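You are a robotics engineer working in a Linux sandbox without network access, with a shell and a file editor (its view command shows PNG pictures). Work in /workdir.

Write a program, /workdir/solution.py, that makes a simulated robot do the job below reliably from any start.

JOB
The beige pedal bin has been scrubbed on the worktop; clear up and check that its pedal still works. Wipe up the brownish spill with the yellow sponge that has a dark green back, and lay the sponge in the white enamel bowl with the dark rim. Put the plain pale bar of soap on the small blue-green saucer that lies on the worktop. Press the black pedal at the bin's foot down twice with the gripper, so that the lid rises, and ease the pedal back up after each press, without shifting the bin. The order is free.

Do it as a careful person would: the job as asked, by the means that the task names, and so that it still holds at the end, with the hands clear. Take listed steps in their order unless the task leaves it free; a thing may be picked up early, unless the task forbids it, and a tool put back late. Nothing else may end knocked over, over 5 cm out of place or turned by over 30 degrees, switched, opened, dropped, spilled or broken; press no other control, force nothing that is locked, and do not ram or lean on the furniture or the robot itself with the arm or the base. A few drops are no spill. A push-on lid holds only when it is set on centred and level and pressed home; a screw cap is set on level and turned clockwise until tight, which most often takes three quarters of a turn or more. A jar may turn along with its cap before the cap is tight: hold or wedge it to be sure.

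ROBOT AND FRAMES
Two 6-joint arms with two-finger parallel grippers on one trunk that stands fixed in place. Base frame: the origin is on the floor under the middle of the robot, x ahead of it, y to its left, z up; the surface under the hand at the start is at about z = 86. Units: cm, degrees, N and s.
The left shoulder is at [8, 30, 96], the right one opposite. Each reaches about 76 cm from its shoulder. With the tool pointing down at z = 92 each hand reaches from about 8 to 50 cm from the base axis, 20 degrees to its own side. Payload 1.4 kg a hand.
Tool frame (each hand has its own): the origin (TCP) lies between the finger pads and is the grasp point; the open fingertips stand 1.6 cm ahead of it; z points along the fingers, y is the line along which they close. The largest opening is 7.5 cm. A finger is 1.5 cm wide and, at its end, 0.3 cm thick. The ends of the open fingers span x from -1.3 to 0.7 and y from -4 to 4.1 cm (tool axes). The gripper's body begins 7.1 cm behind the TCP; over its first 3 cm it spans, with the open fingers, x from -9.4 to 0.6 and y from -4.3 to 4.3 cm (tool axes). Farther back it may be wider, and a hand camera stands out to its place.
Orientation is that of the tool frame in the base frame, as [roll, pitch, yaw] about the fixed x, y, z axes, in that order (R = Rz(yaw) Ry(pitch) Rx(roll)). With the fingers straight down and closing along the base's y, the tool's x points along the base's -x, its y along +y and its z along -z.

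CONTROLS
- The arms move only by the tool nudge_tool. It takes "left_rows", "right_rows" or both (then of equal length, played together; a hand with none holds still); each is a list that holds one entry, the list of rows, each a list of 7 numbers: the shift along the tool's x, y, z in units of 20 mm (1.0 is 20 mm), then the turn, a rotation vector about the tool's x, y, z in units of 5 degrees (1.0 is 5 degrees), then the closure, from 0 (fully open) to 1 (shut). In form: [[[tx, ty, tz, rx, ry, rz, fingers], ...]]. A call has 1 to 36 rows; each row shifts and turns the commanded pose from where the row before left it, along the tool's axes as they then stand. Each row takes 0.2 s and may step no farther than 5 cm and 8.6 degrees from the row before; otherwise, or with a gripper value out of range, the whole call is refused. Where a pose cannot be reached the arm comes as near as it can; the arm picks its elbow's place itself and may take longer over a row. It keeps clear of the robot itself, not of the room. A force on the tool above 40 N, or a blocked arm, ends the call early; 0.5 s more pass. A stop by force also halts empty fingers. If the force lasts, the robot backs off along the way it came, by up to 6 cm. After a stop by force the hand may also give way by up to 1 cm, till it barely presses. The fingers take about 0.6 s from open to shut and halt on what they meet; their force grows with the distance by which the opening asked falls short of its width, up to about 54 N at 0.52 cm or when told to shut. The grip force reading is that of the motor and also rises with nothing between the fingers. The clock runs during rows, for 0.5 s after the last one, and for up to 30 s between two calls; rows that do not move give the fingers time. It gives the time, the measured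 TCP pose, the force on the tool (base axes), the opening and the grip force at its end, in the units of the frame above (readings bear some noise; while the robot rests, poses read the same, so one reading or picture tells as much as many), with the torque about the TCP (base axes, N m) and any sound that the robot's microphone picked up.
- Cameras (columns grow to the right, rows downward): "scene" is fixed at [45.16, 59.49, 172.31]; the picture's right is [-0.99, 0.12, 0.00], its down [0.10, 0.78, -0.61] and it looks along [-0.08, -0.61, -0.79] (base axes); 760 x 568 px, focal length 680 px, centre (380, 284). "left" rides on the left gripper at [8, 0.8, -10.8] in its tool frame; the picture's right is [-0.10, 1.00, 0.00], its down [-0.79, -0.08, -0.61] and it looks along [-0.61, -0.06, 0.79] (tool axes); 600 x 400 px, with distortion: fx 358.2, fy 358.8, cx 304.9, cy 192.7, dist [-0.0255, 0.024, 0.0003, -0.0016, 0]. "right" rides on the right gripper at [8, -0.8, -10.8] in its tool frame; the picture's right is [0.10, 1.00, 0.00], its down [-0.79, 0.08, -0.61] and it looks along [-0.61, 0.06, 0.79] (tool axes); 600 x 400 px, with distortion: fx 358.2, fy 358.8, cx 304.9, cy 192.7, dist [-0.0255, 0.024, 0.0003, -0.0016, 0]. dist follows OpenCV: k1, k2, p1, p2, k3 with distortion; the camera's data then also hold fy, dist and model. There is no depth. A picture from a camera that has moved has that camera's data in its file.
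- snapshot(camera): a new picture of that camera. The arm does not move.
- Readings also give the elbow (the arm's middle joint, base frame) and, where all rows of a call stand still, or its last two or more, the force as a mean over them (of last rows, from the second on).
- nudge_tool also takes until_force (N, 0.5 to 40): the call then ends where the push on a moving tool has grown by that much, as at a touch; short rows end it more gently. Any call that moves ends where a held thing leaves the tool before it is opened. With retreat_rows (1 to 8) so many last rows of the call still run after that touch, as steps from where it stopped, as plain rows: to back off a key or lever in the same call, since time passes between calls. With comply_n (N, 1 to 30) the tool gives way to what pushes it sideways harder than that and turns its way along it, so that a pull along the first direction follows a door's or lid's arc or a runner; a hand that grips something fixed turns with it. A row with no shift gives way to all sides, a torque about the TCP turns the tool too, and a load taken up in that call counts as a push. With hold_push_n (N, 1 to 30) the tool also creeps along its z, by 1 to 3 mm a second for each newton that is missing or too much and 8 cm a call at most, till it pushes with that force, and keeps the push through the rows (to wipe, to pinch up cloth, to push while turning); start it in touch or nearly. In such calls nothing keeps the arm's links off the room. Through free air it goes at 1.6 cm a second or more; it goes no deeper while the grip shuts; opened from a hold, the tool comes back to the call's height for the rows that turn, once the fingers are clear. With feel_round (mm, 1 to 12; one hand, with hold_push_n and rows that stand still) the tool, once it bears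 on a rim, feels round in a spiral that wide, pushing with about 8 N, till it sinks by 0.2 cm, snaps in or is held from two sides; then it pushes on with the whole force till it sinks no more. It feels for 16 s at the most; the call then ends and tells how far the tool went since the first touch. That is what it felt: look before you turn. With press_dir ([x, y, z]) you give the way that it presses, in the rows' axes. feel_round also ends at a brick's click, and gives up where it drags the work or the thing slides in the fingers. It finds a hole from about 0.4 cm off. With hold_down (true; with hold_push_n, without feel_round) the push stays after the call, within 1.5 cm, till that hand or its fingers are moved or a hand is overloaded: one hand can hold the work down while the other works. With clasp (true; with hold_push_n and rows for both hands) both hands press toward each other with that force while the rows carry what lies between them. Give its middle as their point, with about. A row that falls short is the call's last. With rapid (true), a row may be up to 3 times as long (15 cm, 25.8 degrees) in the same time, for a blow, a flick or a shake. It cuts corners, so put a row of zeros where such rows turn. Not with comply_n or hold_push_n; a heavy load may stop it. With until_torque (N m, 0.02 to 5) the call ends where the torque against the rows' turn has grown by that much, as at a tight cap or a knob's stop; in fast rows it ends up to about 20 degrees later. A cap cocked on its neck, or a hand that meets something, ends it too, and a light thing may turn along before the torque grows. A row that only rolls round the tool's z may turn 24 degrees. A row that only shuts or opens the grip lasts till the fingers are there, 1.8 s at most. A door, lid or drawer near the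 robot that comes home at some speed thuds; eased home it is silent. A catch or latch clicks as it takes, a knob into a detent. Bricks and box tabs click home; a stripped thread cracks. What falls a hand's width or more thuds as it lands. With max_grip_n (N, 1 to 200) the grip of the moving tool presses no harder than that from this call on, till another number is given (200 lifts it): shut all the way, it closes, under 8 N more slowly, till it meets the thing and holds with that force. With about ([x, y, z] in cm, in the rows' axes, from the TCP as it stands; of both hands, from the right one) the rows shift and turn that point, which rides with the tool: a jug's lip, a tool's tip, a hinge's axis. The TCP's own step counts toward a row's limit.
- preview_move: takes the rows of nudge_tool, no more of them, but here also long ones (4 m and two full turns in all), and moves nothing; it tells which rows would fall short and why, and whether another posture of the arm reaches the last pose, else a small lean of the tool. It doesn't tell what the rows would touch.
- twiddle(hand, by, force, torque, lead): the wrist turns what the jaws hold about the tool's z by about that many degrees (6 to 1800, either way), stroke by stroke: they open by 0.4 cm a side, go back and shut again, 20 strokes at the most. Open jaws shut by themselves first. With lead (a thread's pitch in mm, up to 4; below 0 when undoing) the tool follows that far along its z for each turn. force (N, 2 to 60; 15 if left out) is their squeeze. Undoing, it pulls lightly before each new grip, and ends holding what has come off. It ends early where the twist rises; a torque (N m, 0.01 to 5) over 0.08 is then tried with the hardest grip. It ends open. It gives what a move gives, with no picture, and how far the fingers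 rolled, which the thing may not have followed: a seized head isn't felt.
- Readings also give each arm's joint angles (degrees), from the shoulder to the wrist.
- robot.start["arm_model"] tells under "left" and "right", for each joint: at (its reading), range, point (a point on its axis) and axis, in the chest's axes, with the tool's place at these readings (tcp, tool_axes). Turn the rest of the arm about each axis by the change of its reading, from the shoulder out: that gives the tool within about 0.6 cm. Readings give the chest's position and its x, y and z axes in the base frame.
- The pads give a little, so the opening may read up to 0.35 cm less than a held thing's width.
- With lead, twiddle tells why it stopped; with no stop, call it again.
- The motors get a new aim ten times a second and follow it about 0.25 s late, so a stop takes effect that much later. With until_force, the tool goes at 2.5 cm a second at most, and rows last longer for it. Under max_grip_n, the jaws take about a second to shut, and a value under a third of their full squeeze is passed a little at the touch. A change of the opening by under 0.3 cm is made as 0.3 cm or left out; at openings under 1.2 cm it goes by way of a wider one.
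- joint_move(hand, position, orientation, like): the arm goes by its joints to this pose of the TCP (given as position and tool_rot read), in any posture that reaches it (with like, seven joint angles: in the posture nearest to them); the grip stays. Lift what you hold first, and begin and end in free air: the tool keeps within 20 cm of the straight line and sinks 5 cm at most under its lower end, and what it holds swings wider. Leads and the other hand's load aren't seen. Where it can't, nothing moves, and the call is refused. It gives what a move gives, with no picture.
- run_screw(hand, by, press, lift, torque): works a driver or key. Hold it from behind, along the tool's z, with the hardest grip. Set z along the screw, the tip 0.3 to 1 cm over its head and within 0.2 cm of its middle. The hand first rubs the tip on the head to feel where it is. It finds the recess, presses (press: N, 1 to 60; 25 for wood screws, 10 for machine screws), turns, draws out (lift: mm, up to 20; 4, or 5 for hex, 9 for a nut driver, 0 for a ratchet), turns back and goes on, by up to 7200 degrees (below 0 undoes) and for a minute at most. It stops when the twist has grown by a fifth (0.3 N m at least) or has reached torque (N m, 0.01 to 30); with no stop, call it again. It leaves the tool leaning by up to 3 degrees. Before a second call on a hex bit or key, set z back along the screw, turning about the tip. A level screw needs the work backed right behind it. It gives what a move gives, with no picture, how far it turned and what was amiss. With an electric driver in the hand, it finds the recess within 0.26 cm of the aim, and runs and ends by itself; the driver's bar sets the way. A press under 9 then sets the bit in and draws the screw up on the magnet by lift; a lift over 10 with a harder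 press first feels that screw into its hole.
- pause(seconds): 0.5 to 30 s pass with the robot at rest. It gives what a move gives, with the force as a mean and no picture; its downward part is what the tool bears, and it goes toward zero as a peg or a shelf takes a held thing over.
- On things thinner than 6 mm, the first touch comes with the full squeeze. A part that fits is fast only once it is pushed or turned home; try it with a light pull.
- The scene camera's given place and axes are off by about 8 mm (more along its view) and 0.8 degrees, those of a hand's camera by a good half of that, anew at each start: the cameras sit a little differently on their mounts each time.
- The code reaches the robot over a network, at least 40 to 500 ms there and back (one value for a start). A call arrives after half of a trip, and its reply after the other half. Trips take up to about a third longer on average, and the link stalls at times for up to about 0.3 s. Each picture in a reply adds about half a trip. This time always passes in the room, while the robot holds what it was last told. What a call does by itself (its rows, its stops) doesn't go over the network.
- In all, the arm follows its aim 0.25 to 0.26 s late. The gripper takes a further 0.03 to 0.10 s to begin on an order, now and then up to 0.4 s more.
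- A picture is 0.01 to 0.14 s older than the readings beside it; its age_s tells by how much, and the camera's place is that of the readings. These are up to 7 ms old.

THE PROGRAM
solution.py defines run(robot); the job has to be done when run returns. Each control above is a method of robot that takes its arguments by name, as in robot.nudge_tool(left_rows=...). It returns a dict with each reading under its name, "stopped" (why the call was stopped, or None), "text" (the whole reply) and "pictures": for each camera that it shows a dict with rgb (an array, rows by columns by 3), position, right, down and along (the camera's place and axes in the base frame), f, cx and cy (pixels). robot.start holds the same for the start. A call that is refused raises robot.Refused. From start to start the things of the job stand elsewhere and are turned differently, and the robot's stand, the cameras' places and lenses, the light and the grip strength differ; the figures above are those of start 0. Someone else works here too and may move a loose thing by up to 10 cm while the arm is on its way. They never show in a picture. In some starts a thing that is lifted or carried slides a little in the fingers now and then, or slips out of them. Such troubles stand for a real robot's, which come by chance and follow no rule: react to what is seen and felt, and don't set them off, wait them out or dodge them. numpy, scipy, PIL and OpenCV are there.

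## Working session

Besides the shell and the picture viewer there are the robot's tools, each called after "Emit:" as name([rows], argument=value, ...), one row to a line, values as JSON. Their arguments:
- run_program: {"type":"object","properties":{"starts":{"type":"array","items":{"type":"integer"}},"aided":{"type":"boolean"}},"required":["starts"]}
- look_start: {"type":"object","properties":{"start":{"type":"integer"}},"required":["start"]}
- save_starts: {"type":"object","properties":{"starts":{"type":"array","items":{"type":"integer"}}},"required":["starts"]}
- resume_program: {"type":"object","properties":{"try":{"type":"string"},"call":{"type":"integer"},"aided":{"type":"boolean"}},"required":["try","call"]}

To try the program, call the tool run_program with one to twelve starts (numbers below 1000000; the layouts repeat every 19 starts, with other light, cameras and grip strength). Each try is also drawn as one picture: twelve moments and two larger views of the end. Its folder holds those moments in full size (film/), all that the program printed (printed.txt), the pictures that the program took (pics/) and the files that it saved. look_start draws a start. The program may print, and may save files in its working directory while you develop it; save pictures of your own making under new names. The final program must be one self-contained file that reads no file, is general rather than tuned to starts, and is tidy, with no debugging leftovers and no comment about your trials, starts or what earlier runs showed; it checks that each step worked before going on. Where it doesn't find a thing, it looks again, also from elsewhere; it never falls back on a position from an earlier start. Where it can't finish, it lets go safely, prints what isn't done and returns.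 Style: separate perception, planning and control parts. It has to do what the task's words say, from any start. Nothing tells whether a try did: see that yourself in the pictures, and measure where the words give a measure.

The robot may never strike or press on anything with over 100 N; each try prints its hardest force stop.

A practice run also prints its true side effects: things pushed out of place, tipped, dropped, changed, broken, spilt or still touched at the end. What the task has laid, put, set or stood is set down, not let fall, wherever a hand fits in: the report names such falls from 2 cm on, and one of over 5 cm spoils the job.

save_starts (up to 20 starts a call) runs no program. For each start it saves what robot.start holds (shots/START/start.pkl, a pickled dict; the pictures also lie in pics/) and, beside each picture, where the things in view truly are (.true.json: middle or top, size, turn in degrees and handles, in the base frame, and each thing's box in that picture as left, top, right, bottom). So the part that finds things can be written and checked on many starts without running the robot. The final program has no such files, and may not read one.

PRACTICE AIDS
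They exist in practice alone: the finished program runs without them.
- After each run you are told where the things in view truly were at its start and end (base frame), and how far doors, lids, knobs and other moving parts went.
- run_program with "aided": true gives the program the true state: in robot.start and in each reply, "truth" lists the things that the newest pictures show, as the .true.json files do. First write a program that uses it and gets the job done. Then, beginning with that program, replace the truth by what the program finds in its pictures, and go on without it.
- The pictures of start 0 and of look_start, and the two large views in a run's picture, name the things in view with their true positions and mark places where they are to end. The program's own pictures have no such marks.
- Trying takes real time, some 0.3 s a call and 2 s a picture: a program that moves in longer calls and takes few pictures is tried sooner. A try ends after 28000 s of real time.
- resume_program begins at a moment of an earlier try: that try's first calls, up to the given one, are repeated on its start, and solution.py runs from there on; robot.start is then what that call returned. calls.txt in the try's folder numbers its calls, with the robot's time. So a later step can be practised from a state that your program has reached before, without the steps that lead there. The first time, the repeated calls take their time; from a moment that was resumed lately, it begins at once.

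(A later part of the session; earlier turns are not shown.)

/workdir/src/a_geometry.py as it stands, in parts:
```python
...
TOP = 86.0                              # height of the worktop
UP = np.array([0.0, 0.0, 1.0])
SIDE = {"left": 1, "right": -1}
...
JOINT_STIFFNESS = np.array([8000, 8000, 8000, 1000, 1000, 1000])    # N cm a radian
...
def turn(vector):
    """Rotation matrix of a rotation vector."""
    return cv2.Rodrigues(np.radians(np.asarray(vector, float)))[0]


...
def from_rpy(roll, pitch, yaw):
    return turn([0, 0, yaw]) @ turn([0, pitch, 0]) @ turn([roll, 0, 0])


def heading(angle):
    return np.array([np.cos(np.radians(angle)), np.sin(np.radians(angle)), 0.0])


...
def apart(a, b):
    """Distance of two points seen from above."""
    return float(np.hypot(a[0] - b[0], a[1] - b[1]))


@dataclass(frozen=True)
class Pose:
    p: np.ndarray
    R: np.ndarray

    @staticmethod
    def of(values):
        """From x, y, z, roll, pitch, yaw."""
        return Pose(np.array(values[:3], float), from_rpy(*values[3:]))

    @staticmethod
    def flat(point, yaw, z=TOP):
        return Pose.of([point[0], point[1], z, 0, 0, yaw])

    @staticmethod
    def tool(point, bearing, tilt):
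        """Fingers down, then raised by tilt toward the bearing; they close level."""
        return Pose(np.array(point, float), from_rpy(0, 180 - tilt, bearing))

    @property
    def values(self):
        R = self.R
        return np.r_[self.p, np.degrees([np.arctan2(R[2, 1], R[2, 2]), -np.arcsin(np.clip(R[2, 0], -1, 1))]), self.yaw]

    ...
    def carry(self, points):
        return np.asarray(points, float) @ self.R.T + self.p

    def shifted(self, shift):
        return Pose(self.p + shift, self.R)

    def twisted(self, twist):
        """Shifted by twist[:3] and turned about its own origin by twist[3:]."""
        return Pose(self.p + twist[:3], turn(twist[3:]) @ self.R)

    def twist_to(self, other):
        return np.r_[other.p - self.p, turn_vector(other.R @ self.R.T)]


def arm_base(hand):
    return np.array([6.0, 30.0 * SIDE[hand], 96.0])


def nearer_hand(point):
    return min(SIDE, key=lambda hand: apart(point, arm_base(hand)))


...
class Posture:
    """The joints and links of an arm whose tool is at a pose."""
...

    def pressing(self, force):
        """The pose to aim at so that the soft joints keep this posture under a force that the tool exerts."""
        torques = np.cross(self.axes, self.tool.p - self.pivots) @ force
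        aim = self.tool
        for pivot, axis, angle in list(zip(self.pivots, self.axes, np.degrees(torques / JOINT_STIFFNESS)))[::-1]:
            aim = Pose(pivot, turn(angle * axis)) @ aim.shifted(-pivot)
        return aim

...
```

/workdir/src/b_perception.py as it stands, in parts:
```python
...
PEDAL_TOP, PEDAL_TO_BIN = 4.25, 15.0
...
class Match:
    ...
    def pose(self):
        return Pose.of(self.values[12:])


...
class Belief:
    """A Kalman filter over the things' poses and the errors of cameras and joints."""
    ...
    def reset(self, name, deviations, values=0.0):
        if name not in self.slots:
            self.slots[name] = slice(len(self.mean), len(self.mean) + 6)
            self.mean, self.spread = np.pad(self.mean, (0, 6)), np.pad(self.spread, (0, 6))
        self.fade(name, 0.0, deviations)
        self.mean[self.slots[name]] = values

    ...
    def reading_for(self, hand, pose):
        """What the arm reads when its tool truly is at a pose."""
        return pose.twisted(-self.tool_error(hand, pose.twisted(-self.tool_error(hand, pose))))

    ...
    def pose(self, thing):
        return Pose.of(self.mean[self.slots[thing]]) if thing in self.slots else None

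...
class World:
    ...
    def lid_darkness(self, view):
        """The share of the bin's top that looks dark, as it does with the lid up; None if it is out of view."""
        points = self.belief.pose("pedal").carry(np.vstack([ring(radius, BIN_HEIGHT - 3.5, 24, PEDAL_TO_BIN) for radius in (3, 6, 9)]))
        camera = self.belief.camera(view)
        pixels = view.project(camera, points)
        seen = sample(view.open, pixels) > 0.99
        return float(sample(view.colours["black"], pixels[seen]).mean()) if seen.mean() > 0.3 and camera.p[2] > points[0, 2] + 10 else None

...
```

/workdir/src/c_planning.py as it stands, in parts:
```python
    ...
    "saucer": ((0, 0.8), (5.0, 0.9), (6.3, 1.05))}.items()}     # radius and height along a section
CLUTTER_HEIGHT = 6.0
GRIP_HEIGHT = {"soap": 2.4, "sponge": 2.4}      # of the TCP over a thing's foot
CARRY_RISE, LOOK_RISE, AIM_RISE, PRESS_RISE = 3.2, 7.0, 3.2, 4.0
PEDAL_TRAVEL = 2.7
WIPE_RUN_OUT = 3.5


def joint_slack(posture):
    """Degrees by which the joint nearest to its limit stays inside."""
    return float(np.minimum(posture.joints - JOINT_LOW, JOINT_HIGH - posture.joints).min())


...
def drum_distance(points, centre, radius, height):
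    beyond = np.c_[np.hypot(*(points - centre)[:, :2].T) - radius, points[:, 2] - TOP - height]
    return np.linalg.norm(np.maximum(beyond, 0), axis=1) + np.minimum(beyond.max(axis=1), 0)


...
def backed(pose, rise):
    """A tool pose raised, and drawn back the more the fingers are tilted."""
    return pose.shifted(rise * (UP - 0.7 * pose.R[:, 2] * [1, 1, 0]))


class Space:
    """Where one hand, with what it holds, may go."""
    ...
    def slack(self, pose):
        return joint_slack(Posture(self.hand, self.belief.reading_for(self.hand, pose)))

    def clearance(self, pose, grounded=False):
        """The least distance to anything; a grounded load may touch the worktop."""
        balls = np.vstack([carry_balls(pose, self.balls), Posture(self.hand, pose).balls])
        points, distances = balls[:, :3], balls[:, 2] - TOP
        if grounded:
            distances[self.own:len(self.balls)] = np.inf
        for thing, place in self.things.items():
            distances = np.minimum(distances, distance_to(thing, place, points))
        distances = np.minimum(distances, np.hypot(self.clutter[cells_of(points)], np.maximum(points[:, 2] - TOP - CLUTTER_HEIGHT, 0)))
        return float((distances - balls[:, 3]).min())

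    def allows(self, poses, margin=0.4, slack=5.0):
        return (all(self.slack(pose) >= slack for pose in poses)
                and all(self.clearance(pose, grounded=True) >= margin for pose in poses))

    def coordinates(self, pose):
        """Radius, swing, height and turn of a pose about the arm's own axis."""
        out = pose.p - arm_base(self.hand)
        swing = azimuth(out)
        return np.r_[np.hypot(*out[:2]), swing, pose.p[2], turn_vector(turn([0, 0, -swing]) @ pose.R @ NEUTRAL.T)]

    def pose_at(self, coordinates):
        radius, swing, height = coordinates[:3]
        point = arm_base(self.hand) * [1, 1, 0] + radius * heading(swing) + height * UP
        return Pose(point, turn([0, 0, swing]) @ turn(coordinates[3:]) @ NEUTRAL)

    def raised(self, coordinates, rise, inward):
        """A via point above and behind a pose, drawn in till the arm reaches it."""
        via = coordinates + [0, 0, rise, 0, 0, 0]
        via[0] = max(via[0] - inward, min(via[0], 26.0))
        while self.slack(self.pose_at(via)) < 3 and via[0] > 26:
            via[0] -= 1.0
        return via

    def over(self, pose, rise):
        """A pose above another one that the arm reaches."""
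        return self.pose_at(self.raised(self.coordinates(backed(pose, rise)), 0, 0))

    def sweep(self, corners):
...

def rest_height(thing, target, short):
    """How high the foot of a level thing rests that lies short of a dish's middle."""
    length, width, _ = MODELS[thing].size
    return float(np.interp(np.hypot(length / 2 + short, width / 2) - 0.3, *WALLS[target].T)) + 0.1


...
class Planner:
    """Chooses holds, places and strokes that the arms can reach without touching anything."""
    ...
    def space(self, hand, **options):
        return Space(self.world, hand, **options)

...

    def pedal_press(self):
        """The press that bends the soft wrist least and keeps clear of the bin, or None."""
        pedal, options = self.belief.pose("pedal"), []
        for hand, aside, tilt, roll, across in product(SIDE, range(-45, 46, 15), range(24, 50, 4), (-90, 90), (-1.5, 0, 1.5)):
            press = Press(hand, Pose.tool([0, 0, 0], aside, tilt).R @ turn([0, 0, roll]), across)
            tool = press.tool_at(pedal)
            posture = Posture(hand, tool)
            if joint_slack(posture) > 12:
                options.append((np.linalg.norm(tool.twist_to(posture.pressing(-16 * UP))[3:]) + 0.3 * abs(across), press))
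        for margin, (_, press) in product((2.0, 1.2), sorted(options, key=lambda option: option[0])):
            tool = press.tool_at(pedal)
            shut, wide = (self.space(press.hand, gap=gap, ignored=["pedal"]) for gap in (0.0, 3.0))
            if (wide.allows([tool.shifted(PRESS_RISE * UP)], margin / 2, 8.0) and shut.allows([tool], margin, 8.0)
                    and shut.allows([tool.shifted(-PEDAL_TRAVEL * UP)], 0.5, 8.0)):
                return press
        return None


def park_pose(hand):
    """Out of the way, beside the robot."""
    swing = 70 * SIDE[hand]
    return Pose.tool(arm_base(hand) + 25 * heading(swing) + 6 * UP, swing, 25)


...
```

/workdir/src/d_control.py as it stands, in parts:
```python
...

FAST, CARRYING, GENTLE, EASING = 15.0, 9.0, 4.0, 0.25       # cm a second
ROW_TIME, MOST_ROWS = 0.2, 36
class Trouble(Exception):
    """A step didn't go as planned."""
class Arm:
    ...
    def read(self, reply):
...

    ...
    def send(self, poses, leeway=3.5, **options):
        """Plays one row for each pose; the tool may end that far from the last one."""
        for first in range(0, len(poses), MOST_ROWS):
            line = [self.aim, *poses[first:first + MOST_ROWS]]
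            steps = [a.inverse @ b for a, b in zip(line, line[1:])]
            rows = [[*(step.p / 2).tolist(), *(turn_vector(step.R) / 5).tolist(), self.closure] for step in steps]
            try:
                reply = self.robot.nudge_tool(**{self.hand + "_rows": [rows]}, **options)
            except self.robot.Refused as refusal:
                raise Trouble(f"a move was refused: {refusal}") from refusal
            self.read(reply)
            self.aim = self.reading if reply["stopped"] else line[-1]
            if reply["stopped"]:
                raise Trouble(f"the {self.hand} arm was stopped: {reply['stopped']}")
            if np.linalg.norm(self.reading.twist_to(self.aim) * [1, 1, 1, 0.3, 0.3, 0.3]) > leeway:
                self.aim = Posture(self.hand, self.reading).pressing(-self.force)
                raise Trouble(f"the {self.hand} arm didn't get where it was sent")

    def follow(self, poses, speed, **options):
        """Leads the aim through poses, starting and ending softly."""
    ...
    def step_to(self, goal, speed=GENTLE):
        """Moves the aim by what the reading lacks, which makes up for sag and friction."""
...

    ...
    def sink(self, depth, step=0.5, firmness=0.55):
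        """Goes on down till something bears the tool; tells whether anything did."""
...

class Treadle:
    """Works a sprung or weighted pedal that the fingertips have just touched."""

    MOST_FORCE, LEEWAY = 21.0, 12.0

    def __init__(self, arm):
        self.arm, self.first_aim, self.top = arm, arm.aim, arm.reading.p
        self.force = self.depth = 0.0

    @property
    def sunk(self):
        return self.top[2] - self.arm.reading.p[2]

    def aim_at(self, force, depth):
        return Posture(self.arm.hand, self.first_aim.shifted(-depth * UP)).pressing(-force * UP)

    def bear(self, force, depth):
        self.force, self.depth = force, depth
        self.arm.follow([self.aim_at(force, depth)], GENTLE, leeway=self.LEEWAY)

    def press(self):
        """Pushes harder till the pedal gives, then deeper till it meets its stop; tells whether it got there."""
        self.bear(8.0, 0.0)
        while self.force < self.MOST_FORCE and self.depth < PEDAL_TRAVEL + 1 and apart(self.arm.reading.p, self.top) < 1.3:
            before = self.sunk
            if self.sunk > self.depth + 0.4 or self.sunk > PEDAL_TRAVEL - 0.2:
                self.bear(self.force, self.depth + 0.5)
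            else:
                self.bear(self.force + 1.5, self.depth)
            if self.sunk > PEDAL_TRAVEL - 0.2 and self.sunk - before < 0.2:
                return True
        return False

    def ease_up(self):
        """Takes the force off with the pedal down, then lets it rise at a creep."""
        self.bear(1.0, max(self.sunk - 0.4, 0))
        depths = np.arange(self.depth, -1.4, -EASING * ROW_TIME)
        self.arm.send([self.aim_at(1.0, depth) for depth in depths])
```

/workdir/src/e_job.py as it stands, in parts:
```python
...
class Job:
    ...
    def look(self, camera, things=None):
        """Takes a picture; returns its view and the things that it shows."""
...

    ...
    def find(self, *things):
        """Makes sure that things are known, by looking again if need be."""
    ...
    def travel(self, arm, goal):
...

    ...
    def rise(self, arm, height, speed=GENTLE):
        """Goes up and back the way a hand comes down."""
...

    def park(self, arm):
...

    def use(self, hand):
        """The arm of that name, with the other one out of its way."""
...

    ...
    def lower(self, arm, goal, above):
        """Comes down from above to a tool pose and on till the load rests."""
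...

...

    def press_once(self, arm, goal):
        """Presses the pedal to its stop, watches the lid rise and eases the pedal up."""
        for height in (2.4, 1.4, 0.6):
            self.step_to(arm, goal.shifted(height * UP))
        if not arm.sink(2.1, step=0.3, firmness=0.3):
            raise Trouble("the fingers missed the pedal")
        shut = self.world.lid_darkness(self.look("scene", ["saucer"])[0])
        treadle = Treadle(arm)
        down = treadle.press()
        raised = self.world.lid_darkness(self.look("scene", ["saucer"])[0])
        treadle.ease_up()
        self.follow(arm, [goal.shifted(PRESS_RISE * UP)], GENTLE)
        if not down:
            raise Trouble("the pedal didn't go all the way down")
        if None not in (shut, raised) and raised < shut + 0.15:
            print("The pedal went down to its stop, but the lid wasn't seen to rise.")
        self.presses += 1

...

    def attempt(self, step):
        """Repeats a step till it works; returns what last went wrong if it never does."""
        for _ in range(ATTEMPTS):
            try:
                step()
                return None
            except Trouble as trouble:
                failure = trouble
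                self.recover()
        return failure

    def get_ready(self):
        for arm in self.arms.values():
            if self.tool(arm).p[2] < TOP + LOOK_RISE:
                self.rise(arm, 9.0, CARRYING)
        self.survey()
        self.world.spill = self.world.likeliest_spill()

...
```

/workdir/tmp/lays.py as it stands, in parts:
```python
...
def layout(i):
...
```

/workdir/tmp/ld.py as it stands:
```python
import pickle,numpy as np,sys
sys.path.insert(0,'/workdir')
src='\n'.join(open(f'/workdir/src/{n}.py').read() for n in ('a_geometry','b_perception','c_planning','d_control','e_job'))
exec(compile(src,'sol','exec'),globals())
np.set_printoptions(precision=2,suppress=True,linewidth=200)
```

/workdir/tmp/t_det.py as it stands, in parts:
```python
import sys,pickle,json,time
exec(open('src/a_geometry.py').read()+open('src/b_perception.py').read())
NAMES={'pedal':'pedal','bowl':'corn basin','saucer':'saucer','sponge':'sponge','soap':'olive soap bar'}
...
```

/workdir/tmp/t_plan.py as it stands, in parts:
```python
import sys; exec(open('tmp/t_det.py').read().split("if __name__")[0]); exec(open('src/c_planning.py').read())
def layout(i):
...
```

View /workdir/start0/pics/000_scene.png

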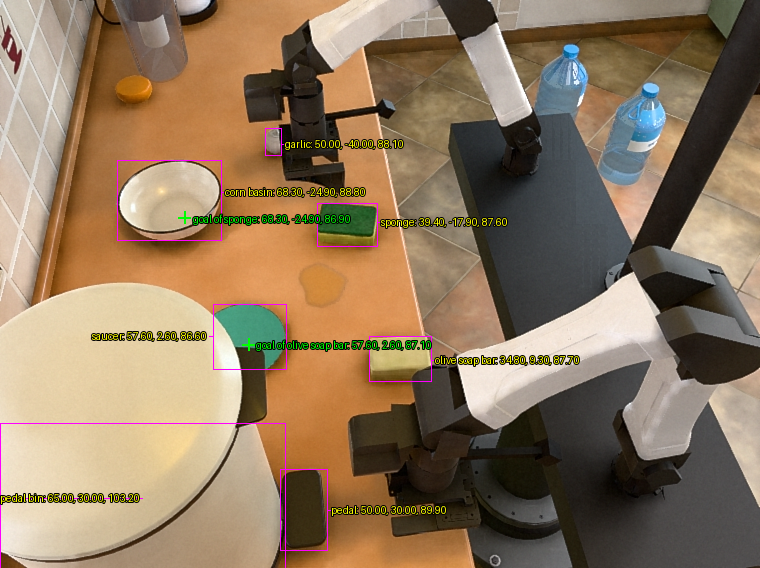

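```bash
cd /workdir && export OMP_NUM_THREADS=1; python3 tmp/t_pp.py; grep XX runs/02[0-2]_start14/log.txt | cut -c1-220
```

```text
0 [50. 30.] dist 44 now k=1.9 Kzz=4.4 [-14.  13. 118.  13.  18.  67.] clr 2.2
    k=2.5 Kzz=3.4 clr 1.8 (-45, 27, -120, 2) [ 17.  29.  90.  48. -24. -61.] slack up 30
    k=2.5 Kzz=3.4 clr 1.8 (45, 27, 120, -2) [-17.  29.  90.  48.  24.  61.] slack up 30
1 [50. 35.] dist 44 now k=2.0 Kzz=4.0 [ 22.  16. 114.  17. -23. -60.] clr 2.2
    k=2.5 Kzz=3.6 clr 1.7 (-60, 39, 30, 2) [ 20.  28.  88.  56. -38. 107.] slack up 8
    k=2.5 Kzz=3.2 clr 1.8 (-45, 27, -120, 2) [ 23.  33.  82.  53. -25. -54.] slack up 24
2 [55. 30.] dist 49 now k=1.7 Kzz=3.5 [ 12.  22. 106.  16. -17. -68.] clr 2.2
    k=2.1 Kzz=2.8 clr 1.8 (-45, 27, -120, 2) [ 15.  40.  72.  54. -23. -63.] slack up 24
    k=2.1 Kzz=2.8 clr 1.8 (45, 27, 120, -2) [-15.  40.  72.  54.  23.  63.] slack up 24
3 [55. 20.] dist 50 now k=1.8 Kzz=3.0 [-26.  30.  94.  24.  25.  57.] clr 2.2
    k=2.2 Kzz=2.5 clr 1.8 (45, 27, 120, -2) [-26.  52.  51.  68.  25.  51.] slack up 7
    k=2.1 Kzz=2.7 clr 2.0 (30, 30, 90, -2) [-25.  43.  66.  53.  24.  39.] slack up 24
5 [55. 25.] dist 49 now k=1.7 Kzz=3.3 [-19.  25. 101.  19.  21.  62.] clr 2.2
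    k=2.2 Kzz=3.0 clr 1.7 (60, 39, -30, -2) [ -18.   38.   71.   60.   38. -104.] slack up 11
    k=2.2 Kzz=2.7 clr 1.8 (45, 27, 120, -2) [-21.  45.  64.  60.  24.  57.] slack up 17
6 [50. 45.] dist 46 now k=2.0 Kzz=3.2 [ 35.  27.  98.  27. -29. -48.] clr 2.2
    k=2.4 Kzz=2.8 clr 1.8 (-45, 27, -120, 2) [ 34.  47.  58.  69. -26. -42.] slack up 8
    k=2.4 Kzz=3.0 clr 2.0 (-30, 30, -90, 2) [ 33.  39.  72.  54. -27. -30.] slack up 23
8 [50. 15.] dist 46 now k=2.0 Kzz=3.2 [-35.  27.  98.  27.  29.  48.] clr 2.2
    k=2.4 Kzz=2.8 clr 1.8 (45, 27, 120, -2) [-34.  47.  58.  69.  26.  42.] slack up 8
    k=2.4 Kzz=3.0 clr 2.0 (30, 30, 90, -2) [-33.  39.  72.  54.  27.  30.] slack up 23
14 [55. 50.] dist 53 now k=1.7 Kzz=2.4 [ 36.  42.  73.  38. -30. -46.] clr 2.2
    k=2.0 Kzz=2.4 clr 2.0 (-15, 24, -90, 2) [ 33.  56.  41.  67. -18. -44.] slack up -8
    k=2.0 Kzz=2.4 clr 1.5 (-30, 24, -120, 0) [ 33.  57.  39.  72. -21. -59.] slack up -8
runs/020_start14/log.txt:291.7 XX (8.5, 1, 0.1, -1.2) True ['thud'] 2.2:242 2.0:240 1.8:232 1.6:221 1.4:199 1.2:125 1.0:-9T 0.8:-10 0.6:-7 0.4:-6 0.2:-10 -0.0:-8 -0.2:-8 -0.4:-8 -0.6:-7 -0.8:-8 -1.0:-10 -1.2:-13 | -18 -2
runs/020_start14/log.txt:379.6 XX (10, 2, 0.1, -1.2) True ['thud'] 2.2:233 2.0:213 1.8:202 1.6:174 1.4:108 1.2:-15T 1.0:-13 0.8:-13 0.6:-10 0.4:-9 0.2:-8 -0.0:-5 -0.2:-3 -0.4:-1 -0.6:1 -0.8:-5 -1.0:-5 -1.2:-10 | -14 -16 
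runs/020_start14/log.txt:466.3 XX (11.5, 3, 0.1, -1.6) False [] 2.2:-1 2.0:-3 1.8:-7 1.6:-7 1.4:-6 1.2:-5 1.0:0 0.8:1 0.6:3 0.4:3 0.2:5 -0.0:6 -0.2:10 -0.4:11 -0.6:12 -0.8:11 -1.0:10 -1.2:8 -1.4:5 -1.6:2 | 0 -5 -11 -16 -
runs/020_start14/log.txt:542.0 XX (10, 0, 0.1, -1.2) False [] 2.2:-15 2.0:-19 1.8:-21 1.6:-20 1.4:-19 1.2:-16 1.0:-13 0.8:-13 0.6:-11 0.4:-10 0.2:-8 -0.0:-6 -0.2:-4 -0.4:0 -0.6:0 -0.8:-1 -1.0:-1 -1.2:-1 | -9 -13 -18 -26 
runs/021_start14/log.txt:300.9 XX (10.5, 1.5, 0.1, -1.2) True ['thud'] 2.2:242 2.0:242 1.8:239 1.6:240 1.4:238 1.2:243 1.0:247 0.8:246 0.6:248 0.4:256 0.2:263 -0.0:265 -0.2:267 -0.4:265 -0.6:264 -0.8:264 -1.0:263 -1.2:26
runs/021_start14/log.txt:401.5 XX (12, 1.5, 0.1, -1.6) True ['thud'] 2.2:245 2.0:247 1.8:250 1.6:251 1.4:256 1.2:255 1.0:259 0.8:260 0.6:262 0.4:265 0.2:268 -0.0:271 -0.2:272 -0.4:272 -0.6:270 -0.8:267 -1.0:268 -1.2:269 
runs/021_start14/log.txt:500.6 XX (12, 3, 0.1, -1.6) True [] 2.2:260 2.0:258 1.8:260 1.6:262 1.4:263 1.2:264 1.0:264 0.8:269 0.6:269 0.4:269 0.2:273 -0.0:277 -0.2:276 -0.4:276 -0.6:274 -0.8:273 -1.0:271 -1.2:268 -1.4:269
runs/021_start14/log.txt:603.7 XX (13.5, 2, 0.1, -1.6) True ['thud'] 2.2:255 2.0:256 1.8:258 1.6:260 1.4:263 1.2:264 1.0:266 0.8:268 0.6:272 0.4:273 0.2:276 -0.0:277 -0.2:278 -0.4:280 -0.6:276 -0.8:274 -1.0:275 -1.2:272 
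runs/022_start14/log.txt:308.2 XX (3, None) True ['thud'] 6.3:36 35 24 16 15 0T 1 -3 -4 -8 -8 -9 -11 -12 -13 -13 -14 -18 -17 -21 -20 -22 -23
runs/022_start14/log.txt:406.0 XX (2, None) True [] 7.7:47 35 19 9 7 6 5 4 2 1 0 -1 -2 -5 -6 -8 -9 -10 -11 -12 -12 -16 -17
runs/022_start14/log.txt:500.7 XX (3, 2) True ['thud'] 10.8:26 24 23 21 19 20 19 16 16 14 14 14 11 12 8 3 6 4 4 3 3 2 1
runs/022_start14/log.txt:586.9 XX (2, 2) False ['thud'] 6.4:-120 -15 -15 -16 -18 -20 -19 -21 -22 -23 -23 -28 -34 -56 -53 -70 -84 -100 -37 -105 -132 -153 -162
runs/022_start14/log.txt:674.5 XX (3, 2) False [] 10.7:-206 0 -1 -2 -4 -6 -6 -8 -9 -11 -12 -12 -15 -14 -16 -18 -17 -22 -22 -25 -31 -26 -40
```

```bash
cd /workdir && python3 - <<'P'
import re
def sub(path, old, new, count=1):
    s=open(path).read(); assert s.count(old)>=1, (path, old); open(path,'w').write(s.replace(old,new,count))
c='src/c_planning.py'
sub(c,'CLUTTER_HEIGHT = 6.0\n','CLUTTER_HEIGHT = 6.0\nMOUNT_RADIUS, MOUNT_HEIGHT = 7.5, 18.0  # the foot of an arm, which its own hand keeps clear of\nINNER_RADIUS = 26.0                     # nearer to that foot a hand is not drawn in\n')
sub(c,'''        if grounded:
            distances[self.own:len(self.balls)] = np.inf
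''','''        if grounded:
            distances[self.own:len(self.balls)] = np.inf
        distances[:self.own] = np.minimum(distances[:self.own], drum_distance(points[:self.own], arm_base(self.hand), MOUNT_RADIUS, MOUNT_HEIGHT))
''')
sub(c,'''        via[0] = max(via[0] - inward, min(via[0], 26.0))
        while self.slack(self.pose_at(via)) < 3 and via[0] > 26:''','''        via[0] = max(via[0] - inward, min(via[0], INNER_RADIUS))
        while self.slack(self.pose_at(via)) < 3 and via[0] > INNER_RADIUS:''')
sub(c,'''        return self.pose_at(self.raised(self.coordinates(backed(pose, rise)), 0, 0))
''','''        coordinates = self.coordinates(pose)
        return self.pose_at(self.raised(coordinates, rise, coordinates[0] - self.coordinates(backed(pose, rise))[0]))

    def unfolded(self, pose):
        """A pose taken out and up from the arm's foot, if it is cramped there."""
        lacking = max(INNER_RADIUS - self.coordinates(pose)[0], 0)
        return self.pose_at(self.coordinates(pose) + [lacking, 0, 0.55 * lacking, 0, 0, 0])
''')
d='src/d_control.py'
sub(d,'''            self.aim = self.reading if reply["stopped"] else line[-1]
            if reply["stopped"]:
                raise Trouble(f"the {self.hand} arm was stopped: {reply['stopped']}")
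''','''            stopped = reply["stopped"] or ("out of reach" in reply["text"] and "out of reach")
            self.aim = self.reading if stopped else line[-1]
            if stopped:
                raise Trouble(f"the {self.hand} arm was stopped: {stopped}")
''')
P
python3 - <<'P'
exec(open('/workdir/tmp/ld.py').read())
import pickle
for i in range(19):
    s=pickle.load(open(f'/workdir/shots/{i}/start.pkl','rb'))
    o=[]
    for h in SIDE:
        p=Pose.of([*s[h+'_position'],*s[h+'_tool_rot']]); o.append(f"{h} {p.p.round(1)} r{apart(p.p,arm_base(h)):.0f} tilt{np.degrees(np.arccos(-p.R[2,2])):.0f}")
    print(i,*o)
P
```

```text
0 left [30.7 30.2 88.6] r25 tilt0 right [ 39.8 -30.   88.6] r34 tilt0
1 left [30.6 30.  88.6] r25 tilt0 right [ 39.6 -30.   88.5] r34 tilt0
2 left [24.9 31.3 88. ] r19 tilt41 right [ 39.7 -30.   88.6] r34 tilt0
3 left [23.8 31.4 87.1] r18 tilt39 right [ 40.  -30.2  88.6] r34 tilt1
4 left [39.6 30.2 88.6] r34 tilt0 right [ 32.7 -53.6  88.6] r36 tilt1
5 left [24.9 31.4 88. ] r19 tilt41 right [ 39.6 -30.1  88.5] r34 tilt0
6 left [39.8 30.  88.6] r34 tilt1 right [ 39.5 -29.7  88.5] r34 tilt1
7 left [39.7 30.  88.5] r34 tilt0 right [ 30.7 -30.   88.4] r25 tilt0
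8 left [39.8 30.2 88.6] r34 tilt0 right [ 25.3 -59.4  88.7] r35 tilt1
9 left [39.7 29.9 88.5] r34 tilt0 right [ 30.9 -30.2  88.5] r25 tilt1
10 left [39.8 29.9 88.6] r34 tilt0 right [ 30.8 -29.7  88.4] r25 tilt1
11 left [39.8 30.  88.5] r34 tilt0 right [ 26.5 -59.3  89.1] r36 tilt2
12 left [30.8 29.8 88.7] r25 tilt1 right [ 39.8 -30.   88.5] r34 tilt1
13 left [39.9 30.  88.5] r34 tilt1 right [ 31.6 -54.6  88.6] r36 tilt1
14 left [39.9 29.9 88.6] r34 tilt0 right [ 39.4 -29.7  88.6] r33 tilt1
15 left [30.6 30.1 88.4] r25 tilt0 right [ 30.6 -30.   88.4] r25 tilt0
16 left [39.7 30.3 88. ] r34 tilt0 right [ 31.8 -55.1  88.8] r36 tilt1
17 left [39.9 29.8 88.6] r34 tilt1 right [ 31.3 -55.1  88.8] r36 tilt1
18 left [39.5 29.9 88.9] r33 tilt1 right [ 39.9 -29.7  88.5] r34 tilt1
```

```bash
cd /workdir && cp -r src tmp/src_v1 && cat > tmp/t_see.py <<'P'
exec(open('/workdir/tmp/lays.py').read())
def pressing(P, force, point):
    torques = np.cross(P.axes, point - P.pivots) @ force
    aim = P.tool
    for pivot, axis, angle in list(zip(P.pivots, P.axes, np.degrees(torques / JOINT_STIFFNESS)))[::-1]:
        aim = Pose(pivot, turn(angle * axis)) @ aim.shifted(-pivot)
    return aim
def tool_at(ped, bearing, lean, side, h, step):
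    tau=np.degrees(np.arcsin(step/7.8))
    R=from_rpy(0,0,bearing)@turn([0,-tau,0])@turn([lean,0,0])@from_rpy(180,0,90*side)
    tip=np.array([-0.3,side*3.75,1.6])
    spot=np.array([-0.3,-1.8*np.sin(np.radians(bearing)),h])
    T=Pose.flat(ped.p,ped.yaw)@Pose(spot-R@tip,R)
    return T,T.carry(tip),T.carry(tip*[1,-1.08,1])
seen=set()
for i in range(19):
    T,W=layout(i); ped=T['pedal']; res=[]
    key=tuple(ped.p[:2].round())
    if key in seen: continue
    seen.add(key)
    W.belief.reset('soap',Belief.LYING,T['saucer'].shifted([0,0,.7]).values); W.belief.reset('sponge',Belief.LYING,T['bowl'].shifted([0,0,.7]).values)
    hand=nearer_hand(ped.p); S=Space(W,hand,gap=7.5,ignored=['pedal'])
    pr=Planner(W).pedal_press(); t=pr.tool_at(ped); tw=t.twist_to(Posture(pr.hand,t).pressing(-16*UP))
    print(i,ped.p[:2],'old lag %.1f cm %.1f deg'%(np.linalg.norm(tw[:3]),np.linalg.norm(tw[3:])))
    for bearing,lean,side in product(range(-90,91,15),range(-30,31,6),(1,-1)):
        a,ua,la=tool_at(ped,bearing,lean,side,4.25,1.0); b,ub,lb=tool_at(ped,bearing,lean,side,5.0,5.0)
        assert abs(lb[2]-TOP)<0.05,(lb,ub)
        Pa,Pb=Posture(hand,a),Posture(hand,b)
        if min(joint_slack(Pa),joint_slack(Pb))<8: continue
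        ta=a.twist_to(pressing(Pa,-16*UP,ua)); tb=b.twist_to(pressing(Pb,-12*UP,ub*.6+lb*.4))
        L=[np.linalg.norm(ta[:3]),np.linalg.norm(ta[3:]),np.linalg.norm(tb[:3]),np.linalg.norm(tb[3:])]
        res.append((max(L[0]/10,L[1]/20,L[2]/10,L[3]/20),bearing,lean,side,L,a,b,Pa,Pb))
    res.sort(key=lambda r:r[0]); n=0
    for r in res:
        a,b=r[5:7]; c=min(S.clearance(p) for p in (a,a.shifted(3*UP),b.shifted(2*UP)))
        if c>1.5 and S.slack(a.shifted(3*UP))>5:
            print('    %.2f'%r[0],r[1:4],np.round(r[4],1),'clr %.1f'%c,r[7].joints.round(),r[8].joints.round(),'slack up',round(S.slack(a.shifted(3*UP)))); n+=1
            if n>=3: break
P
OMP_NUM_THREADS=1 python3 tmp/t_see.py
```

```text
0 [50. 30.] old lag 10.1 cm 19.7 deg
    0.75 (0, -18, -1) [ 6.9 14.9  7.3 15.1] clr 1.8 [ 14.  28.  90.  59. -19. -75.] [ 17.  12. 128.   7. -28. -75.] slack up 20
    0.75 (0, 18, 1) [ 6.9 14.9  7.3 15.1] clr 1.8 [-14.  28.  90.  59.  19.  75.] [-17.  12. 128.   7.  28.  75.] slack up 20
    0.75 (0, 24, 1) [ 7.  15.1  6.7 14.1] clr 1.8 [-16.  30.  89.  61.  25.  72.] [-20.  15. 125.   9.  35.  72.] slack up 19
1 [50. 35.] old lag 9.5 cm 18.5 deg
    0.70 (0, -18, -1) [ 6.6 14.   6.7 14. ] clr 1.8 [ 21.  32.  84.  64. -19. -68.] [ 25.  16. 122.  13. -33. -67.] slack up 16
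    0.70 (0, -24, -1) [ 6.7 14.   6.3 13.2] clr 1.8 [ 23.  35.  82.  67. -25. -65.] [ 27.  20. 118.  17. -39. -63.] slack up 13
    0.71 (0, -30, -1) [ 6.9 14.2  6.  12.6] clr 1.7 [ 25.  39.  79.  70. -30. -61.] [ 29.  24. 113.  23. -45. -58.] slack up 10
2 [55. 30.] old lag 11.0 cm 20.6 deg
    0.79 (0, -24, -1) [ 7.8 15.8  7.5 14.9] clr 1.8 [ 15.  41.  71.  67. -25. -74.] [ 17.  24. 113.  11. -34. -74.] slack up 13
    0.79 (0, 24, 1) [ 7.8 15.8  7.5 14.9] clr 1.8 [-15.  41.  71.  67.  25.  74.] [-17.  24. 113.  11.  34.  74.] slack up 13
    0.80 (0, -30, -1) [ 8.  16.   7.1 14.2] clr 1.7 [ 16.  44.  69.  69. -31. -71.] [ 19.  28. 109.  15. -41. -71.] slack up 11
3 [55. 20.] old lag 10.1 cm 18.6 deg
    0.83 (-15, 24, 1) [ 8.2 16.7  8.  15.8] clr 1.8 [-25.  41.  72.  64.  25.  79.] [-27.  24. 114.   8.  31.  79.] slack up 15
    0.85 (-15, 30, 1) [ 8.3 16.9  7.5 15. ] clr 1.7 [-27.  43.  71.  66.  31.  76.] [-29.  27. 111.  10.  38.  77.] slack up 14
    0.86 (-15, 18, 1) [ 8.  16.4  8.6 16.7] clr 1.8 [-23.  39.  73.  64.  19.  82.] [-25.  21. 116.   6.  24.  82.] slack up 16
5 [55. 25.] old lag 10.5 cm 19.6 deg
    0.76 (0, 18, 1) [ 7.4 14.8  7.6 14.8] clr 1.8 [-19.  43.  66.  70.  19.  70.] [-22.  24. 110.  14.  31.  70.] slack up 9
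    0.76 (0, 24, 1) [ 7.6 14.8  7.1 14. ] clr 1.8 [-21.  46.  62.  73.  25.  67.] [-24.  28. 106.  18.  38.  67.] slack up 6
    0.85 (0, -24, -1) [ 8.2 16.9  8.1 16. ] clr 1.8 [  8.  38.  77.  62. -25. -81.] [ 10.  22. 117.   5. -30. -81.] slack up 18
6 [50. 45.] old lag 8.8 cm 16.5 deg
    0.74 (15, -18, -1) [ 7.1 14.8  7.3 14.8] clr 1.8 [ 32.  35.  80.  64. -19. -72.] [ 35.  18. 120.  10. -30. -72.] slack up 16
    0.74 (15, -24, -1) [ 7.2 14.9  6.8 14. ] clr 1.8 [ 34.  38.  77.  66. -25. -69.] [ 38.  21. 116.  14. -37. -68.] slack up 13
    0.75 (15, -30, -1) [ 7.4 15.   6.5 13.3] clr 1.7 [ 36.  41.  75.  69. -30. -66.] [ 39.  26. 111.  18. -43. -65.] slack up 11
8 [50. 15.] old lag 8.8 cm 16.5 deg
    0.74 (-15, 18, 1) [ 7.1 14.8  7.3 14.8] clr 1.8 [-32.  35.  80.  64.  19.  72.] [-35.  18. 120.  10.  30.  72.] slack up 16
    0.74 (-15, 24, 1) [ 7.2 14.9  6.8 14. ] clr 1.8 [-34.  38.  77.  66.  25.  69.] [-38.  21. 116.  14.  37.  68.] slack up 13
    0.75 (-15, 30, 1) [ 7.4 15.   6.5 13.3] clr 1.7 [-36.  41.  75.  69.  30.  66.] [-39.  26. 111.  18.  43.  65.] slack up 11
14 [55. 50.] old lag 9.8 cm 17.0 deg
    0.90 (30, -24, -1) [ 8.9 17.9  8.9 17.1] clr 1.8 [ 34.  44.  66.  64. -24. -85.] [ 35.  26. 111.   5. -27. -86.] slack up 15
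    0.91 (30, -30, -1) [ 9.1 18.3  8.4 16.2] clr 1.7 [ 36.  46.  66.  64. -31. -83.] [ 37.  29. 108.   6. -34. -84.] slack up 15
    0.95 (30, -18, -1) [ 8.8 17.6  9.5 17.9] clr 1.8 [ 32.  43.  66.  64. -18. -88.] [ 33.  24. 112.   5. -20. -88.] slack up 15
```

```bash
cd /workdir && python3 - <<'P'
import re
def sub(path, old, new, count=1):
    s=open(path).read(); assert s.count(old)>=1, (path, old); open(path,'w').write(s.replace(old,new,count))
def between(path, a, b, new):
    s=open(path).read(); i=s.index(a); j=s.index(b,i) if b else len(s); open(path,'w').write(s[:i]+new+s[j:])
g='src/a_geometry.py'; c='src/c_planning.py'; d='src/d_control.py'; e='src/e_job.py'
between(g,'    def pressing(self, force):','        aim = self.tool\n','''    def pressing(self, force, point=(0, 0, 0)):
        """The pose to aim at so that the soft joints keep this posture while a point of the tool exerts a force."""
        torques = np.cross(self.axes, self.tool.carry(point) - self.pivots) @ force
''')
sub(c,'PEDAL_TRAVEL = 2.7\n','PEDAL_TRAVEL = 2.7\nLOW_STEP, HIGH_STEP = 1.0, 5.1          # from the prop up to the working fingertip, at the ends of a rock\n')
between(c,'@dataclass(frozen=True)\nclass Press:','def rest_height','''@dataclass(frozen=True)
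class Press:
    """A way to work the pedal with one open finger; the other one can be propped on the worktop."""
    hand: str
    bearing: float      # from the prop toward the working finger, in the pedal's frame
    lean: float         # about the line through both
    side: int           # which finger works

    @property
    def tips(self):
        """The lowest corners of the working finger and of the prop, in the tool frame."""
        corner = -1.1 if self.lean * self.side > 0 else 0.5
        return np.array([[corner, 3.75 * self.side, 1.6], [corner, -4.05 * self.side, 1.6]])

    def tool_at(self, pedal, height=PEDAL_TOP, step=LOW_STEP):
        """With the working fingertip that high over the worktop, and the prop a step lower."""
        slope = np.degrees(np.arcsin(step / np.linalg.norm(self.tips[0] - self.tips[1])))
        axes = from_rpy(self.lean, -slope, self.bearing) @ from_rpy(180, 0, 90 * self.side)
        spot = np.array([-0.4, -1.8 * heading(self.bearing)[1], height])
        return Pose.flat(pedal.p, pedal.yaw) @ Pose(spot - axes @ self.tips[0], axes)


''')
between(c,'    def pedal_press(self):','def park_pose','''    def pedal_press(self):
        """The press that bends the soft joints least and keeps clear of the bin, or None."""
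        pedal, options = self.belief.pose("pedal"), []
        for way in product(SIDE, range(-75, 76, 15), (-30, -24, -18, -12, 12, 18, 24, 30), (1, -1)):
            press = Press(*way)
            ends = ((press.tool_at(pedal), 16, press.tips[0]), (press.tool_at(pedal, HIGH_STEP, HIGH_STEP), 12, press.tips.mean(axis=0)))
            if all(joint_slack(Posture(press.hand, tool)) > 10 for tool, _, _ in ends):
                bends = [tool.twist_to(Posture(press.hand, tool).pressing(-force * UP, point)) for tool, force, point in ends]
                options.append((max(np.linalg.norm(bend * [2, 2, 2, 1, 1, 1]) for bend in bends), press))
        for margin, (_, press) in product((1.6, 1.0), sorted(options, key=lambda option: option[0])):
            heights = ((PEDAL_TOP + PRESS_RISE, LOW_STEP), (PEDAL_TOP, LOW_STEP), (LOW_STEP + 2, LOW_STEP), (HIGH_STEP + 2, HIGH_STEP))
            if self.space(press.hand, ignored=["pedal"]).allows([press.tool_at(pedal, *pair) for pair in heights], margin, 6.0):
                return press
        return None


''')
sub(c,'PRESS_RISE = 3.2, 7.0, 3.2, 4.0','PRESS_RISE = 3.2, 7.0, 3.2, 3.0')
between(d,'class Treadle:',None,'''class Treadle:
    """Works a pedal that a fingertip has just touched.

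    The pedal pushes back the harder the higher it gets, more than a soft arm can
    hold, so it is let up by rocking the hand on the other finger, which stands
    on the worktop.
    """

    MOST_FORCE, ROCKING_FORCE = 21.0, 12.0

    def __init__(self, arm, tips, reading_at):
        self.arm, self.tips, self.reading_at = arm, tips, reading_at
        self.sag = reading_at(PEDAL_TOP, LOW_STEP).twist_to(arm.aim)
        self.top = arm.reading.carry(tips[0])

    @property
    def sunk(self):
        return self.top[2] - self.arm.reading.carry(self.tips[0])[2]

    def aim_at(self, height, step, force, propped=0.0):
        """The aim for a force of which a share goes through the prop."""
        posture = Posture(self.arm.hand, self.reading_at(height, step).twisted(self.sag))
        return posture.pressing(-force * UP, [1 - propped, propped] @ self.tips)

    def bear(self, *stance):
        self.arm.follow([self.aim_at(*stance)], GENTLE, leeway=np.inf)

    def press(self):
        """Pushes harder till the pedal gives, then deeper till it meets its stop; tells whether it got there."""
        force, depth = 6.5, 0.0
        while force < self.MOST_FORCE and depth < PEDAL_TRAVEL + 1 and apart(self.arm.reading.carry(self.tips[0]), self.top) < 1.5:
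            before = self.sunk
            if before > depth + 0.4 or before > PEDAL_TRAVEL - 0.2:
                depth += 0.5
            else:
                force += 1.5
            self.bear(PEDAL_TOP - depth, LOW_STEP, force)
            if self.sunk > PEDAL_TRAVEL - 0.2 and self.sunk - before < 0.2:
                return True
        return False

    def ease_up(self):
        """Sets the prop down and rocks the working finger up, at a creep where the lid comes home."""
        self.bear(LOW_STEP, LOW_STEP, self.ROCKING_FORCE, 0.6)
        slow = PEDAL_TOP - 1.0
        steps = np.r_[np.arange(LOW_STEP, slow, EASING * ROW_TIME), np.arange(slow, HIGH_STEP, CREEPING * ROW_TIME)]
        shares = np.interp(steps, [LOW_STEP, PEDAL_TOP], [0.6, 0.35])
        self.arm.send([self.aim_at(step, step, self.ROCKING_FORCE, share) for step, share in zip(steps, shares)], leeway=np.inf)
        self.bear(HIGH_STEP, HIGH_STEP, 0.0)
''')
sub(d,'FAST, CARRYING, GENTLE, EASING = 15.0, 9.0, 4.0, 0.25 ','FAST, CARRYING, GENTLE, EASING, CREEPING = 15.0, 9.0, 4.0, 0.4, 0.1 ')
between(e,'    def press_once(self','    def attempt(self','''    def press_once(self, arm, press):
        """Presses the pedal to its stop, watches the lid rise and eases the pedal up."""
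        pedal = self.belief.pose("pedal")
        for height in (2.4, 1.4, 0.6):
            self.step_to(arm, press.tool_at(pedal, PEDAL_TOP + height))
        if not arm.sink(2.1, step=0.3, firmness=0.3):
            raise Trouble("the finger missed the pedal")
        shut = self.world.lid_darkness(self.look("scene", ["saucer"])[0])
        treadle = Treadle(arm, press.tips, lambda height, step: self.belief.reading_for(arm.hand, press.tool_at(pedal, height, step)))
        down = treadle.press()
        raised = self.world.lid_darkness(self.look("scene", ["saucer"])[0])
        treadle.ease_up()
        self.follow(arm, [press.tool_at(pedal, HIGH_STEP + 2, HIGH_STEP), press.tool_at(pedal, PEDAL_TOP + PRESS_RISE)], GENTLE)
        if not down:
            raise Trouble("the pedal didn't go all the way down")
        if None not in (shut, raised) and raised < shut + 0.15:
            print("The pedal went down to its stop, but the lid wasn't seen to rise.")
        self.presses += 1

    def press_pedal(self):
        self.find("pedal")
        press = self.planner.pedal_press()
        if press is None:
            raise Trouble("no hand reaches the pedal")
        arm = self.use(press.hand)
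        self.travel(arm, press.tool_at(self.belief.pose("pedal"), PEDAL_TOP + PRESS_RISE))
        while self.presses < 2:
            self.look(arm.hand, ["pedal"])
            self.press_once(arm, press)
        self.park(arm)

''')
sub(e,'''            if self.tool(arm).p[2] < TOP + LOOK_RISE:
                self.rise(arm, 9.0, CARRYING)
''','''            if self.tool(arm).p[2] < TOP + LOOK_RISE:
                self.follow(arm, [self.space(arm).unfolded(self.tool(arm))], CARRYING)
                self.rise(arm, TOP + 11.5 - self.tool(arm).p[2], CARRYING)
''')
P
cat > tmp/x_pedal.py <<'P'
def experiment(self):
    self.get_ready()
    self.press_pedal()
P
./build.sh dev tmp/x_pedal.py; cat tmp/ld.py; python3 - <<'P'
exec(open('/workdir/tmp/lays.py').read())
for i in (0,2,3,14):
    T,W=layout(i); t0=time.process_time(); pr=Planner(W).pedal_press(); print(pr, time.process_time()-t0)
    if pr:
        t=pr.tool_at(T['pedal'],5,5); print(t.carry(pr.tips).round(2), t.carry(pr.tips*[0,1,1]+[-.3,0,0]).round(2))
P
```

```text
import pickle,numpy as np,sys
sys.path.insert(0,'/workdir')
src='\n'.join(open(f'/workdir/src/{n}.py').read() for n in ('a_geometry','b_perception','c_planning','d_control','e_job'))
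exec(compile(src,'sol','exec'),globals())
np.set_printoptions(precision=2,suppress=True,linewidth=200)
Press(hand='left', bearing=0, lean=-24, side=-1) 0.18246501000000004
[[49.6  30.   91.  ]
 [43.61 30.   86.  ]] [[49.39 29.27 91.25]
 [43.4  29.27 86.25]]
Press(hand='left', bearing=0, lean=-24, side=-1) 0.14406399999999997
[[54.6  30.   91.  ]
 [48.61 30.   86.  ]] [[54.39 29.27 91.25]
 [48.4  29.27 86.25]]
Press(hand='left', bearing=-15, lean=24, side=1) 0.15566603999999995
[[54.6  20.47 91.  ]
 [48.82 22.02 86.  ]] [[54.59 21.23 91.25]
 [48.81 22.78 86.25]]
Press(hand='left', bearing=30, lean=-24, side=-1) 0.1449102
[[54.6  49.1  91.  ]
 [49.42 46.11 86.  ]] [[54.78 48.36 91.25]
 [49.6  45.37 86.25]]
```

Emit:
run_program(starts=[14,3,0], aided=true)

```text
start 14: the program ran to its end; ended at 159 s after 77 calls; force stops 0; side effects: sponge was laid on the spill, not wiped over it; picture: runs/025_start14/film.png
truly, at the start (base frame, cm): sponge middle [42.3, -2.9, 87.6]; corn basin middle [70.2, -7.4, 88.8], turned 6.0 degrees; olive soap bar middle [46.9, 23.5, 87.7], turned 161.0 degrees; saucer middle [78.1, 24.5, 86.6], turned -49.0 degrees; pedal middle [55.0, 50.0, 89.9], turned to -0.0 degrees (shut 0.0, open 6.0); garlic middle [55.0, -20.0, 88.1], turned -90.0 degrees; odds drawer middle [55.5, -35.0, 70.8], slid to 0.0 (shut 0.0, open 35.1); towel drawer middle [55.5, 10.6, 70.9], slid to 0.0 (shut 0.0, open 35.1); pedal bin middle [70.0, 50.0, 103.2], turned -90.0 degrees; utensil drawer middle [55.4, 58.7, 70.8], slid to 0.0 (shut 0.0, open 35.1)
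truly, at the end (base frame, cm): sponge middle [42.3, -2.9, 87.6]; corn basin middle [70.2, -7.4, 88.8], turned 6.0 degrees; olive soap bar middle [46.9, 23.5, 87.7], turned 161.0 degrees; saucer middle [78.1, 24.5, 86.6], turned -49.0 degrees; pedal middle [55.0, 50.0, 89.9], turned to -0.0 degrees (shut 0.0, open 6.0)
truly, parts that move: pedal turns from 0 (shut) to 6 (open) degrees: -0 at the start, -0 to 6.5 on the way, -0 at the end; odds drawer slides from 0 (shut) to 351 (open) mm: 0 at the start, 0 to 0 on the way, 0 at the end; towel drawer slides from 0 (shut) to 351 (open) mm: 0 at the start, 0 to 0 on the way, 0 at the end; utensil drawer slides from 0 (shut) to 351 (open) mm: 0 at the start, 0 to 0 on the way, 0 at the end; pedal bin lid turns from 0 (shut) to 94 (open) degrees: -0 at the start, -0 to 34.1 on the way, -0 at the end
cpu 5 heard ['click', 'thud', 'click', 'thud'] []

start 3: the program ran to its end; ended at 154 s after 79 calls; force stops 0; side effects: sponge was laid on the spill, not wiped over it; picture: runs/025_start3/film.png
truly, at the start (base frame, cm): sponge middle [38.7, -20.5, 87.6]; corn basin middle [79.0, -24.7, 88.8], turned 128.0 degrees; olive soap bar middle [47.9, -5.1, 87.7], turned -118.0 degrees; saucer middle [61.3, -4.3, 86.6], turned 86.0 degrees; pedal middle [55.0, 20.0, 89.9], turned to -0.0 degrees (shut 0.0, open 6.0); garlic middle [55.0, -50.0, 88.1], turned -90.0 degrees; towel drawer middle [55.5, -19.4, 70.9], slid to 0.0 (shut 0.0, open 35.1); utensil drawer middle [55.4, 28.7, 70.8], slid to 0.0 (shut 0.0, open 35.1); odds drawer middle [55.5, -65.0, 70.8], slid to 0.0 (shut 0.0, open 35.1)
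truly, at the end (base frame, cm): sponge middle [38.7, -20.5, 87.6]; corn basin middle [79.0, -24.7, 88.8], turned 128.0 degrees; olive soap bar middle [47.9, -5.1, 87.7], turned -118.0 degrees; saucer middle [61.3, -4.3, 86.6], turned 86.0 degrees; pedal middle [55.0, 20.0, 89.9], turned to -0.0 degrees (shut 0.0, open 6.0); garlic middle [55.0, -50.0, 88.1], turned -90.0 degrees
truly, parts that move: pedal turns from 0 (shut) to 6 (open) degrees: -0 at the start, -0 to 6.5 on the way, -0 at the end; towel drawer slides from 0 (shut) to 351 (open) mm: 0 at the start, 0 to 0 on the way, 0 at the end; utensil drawer slides from 0 (shut) to 351 (open) mm: 0 at the start, 0 to 0 on the way, 0 at the end; odds drawer slides from 0 (shut) to 351 (open) mm: 0 at the start, 0 to 0 on the way, 0 at the end; pedal bin lid turns from 0 (shut) to 94 (open) degrees: -0 at the start, -0 to 32.3 on the way, 32.3 at the end
cpu 5 heard ['click', 'click'] []

start 0: the program ran to its end; ended at 157 s after 78 calls; force stops 0; side effects: sponge was laid on the spill, not wiped over it; picture: runs/025_start0/film.png
truly, at the start (base frame, cm): sponge middle [39.4, -17.9, 87.6]; corn basin middle [68.3, -24.9, 88.8], turned -4.0 degrees; olive soap bar middle [34.8, 9.3, 87.7], turned 176.0 degrees; saucer middle [57.6, 2.6, 86.6], turned 4.0 degrees; pedal middle [50.0, 30.0, 89.9], turned to -0.0 degrees (shut 0.0, open 6.0); garlic middle [50.0, -40.0, 88.1], turned -90.0 degrees; utensil drawer middle [50.4, 38.7, 70.8], slid to 0.0 (shut 0.0, open 35.1); towel drawer middle [50.5, -9.4, 70.9], slid to 0.0 (shut 0.0, open 35.1); pedal bin middle [65.0, 30.0, 103.2], turned -90.0 degrees
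truly, at the end (base frame, cm): sponge middle [39.4, -17.9, 87.6]; corn basin middle [68.3, -24.9, 88.8], turned -4.0 degrees; olive soap bar middle [34.8, 9.3, 87.7], turned 176.0 degrees; saucer middle [57.6, 2.6, 86.6], turned 4.0 degrees; pedal middle [50.0, 30.0, 89.9], turned to -0.0 degrees (shut 0.0, open 6.0); garlic middle [50.0, -40.0, 88.1], turned -90.0 degrees
truly, parts that move: pedal turns from 0 (shut) to 6 (open) degrees: -0 at the start, -0 to 6.5 on the way, -0 at the end; utensil drawer slides from 0 (shut) to 351 (open) mm: 0 at the start, 0 to 0 on the way, 0 at the end; towel drawer slides from 0 (shut) to 351 (open) mm: 0 at the start, 0 to 0 on the way, 0 at the end; pedal bin lid turns from 0 (shut) to 94 (open) degrees: -0 at the start, -0 to 25.1 on the way, 25.1 at the end; odds drawer slides from 0 (shut) to 351 (open) mm: 0 at the start, 0 to 0 on the way, 0 at the end
cpu 5 heard ['click', 'thud', 'click'] []
```

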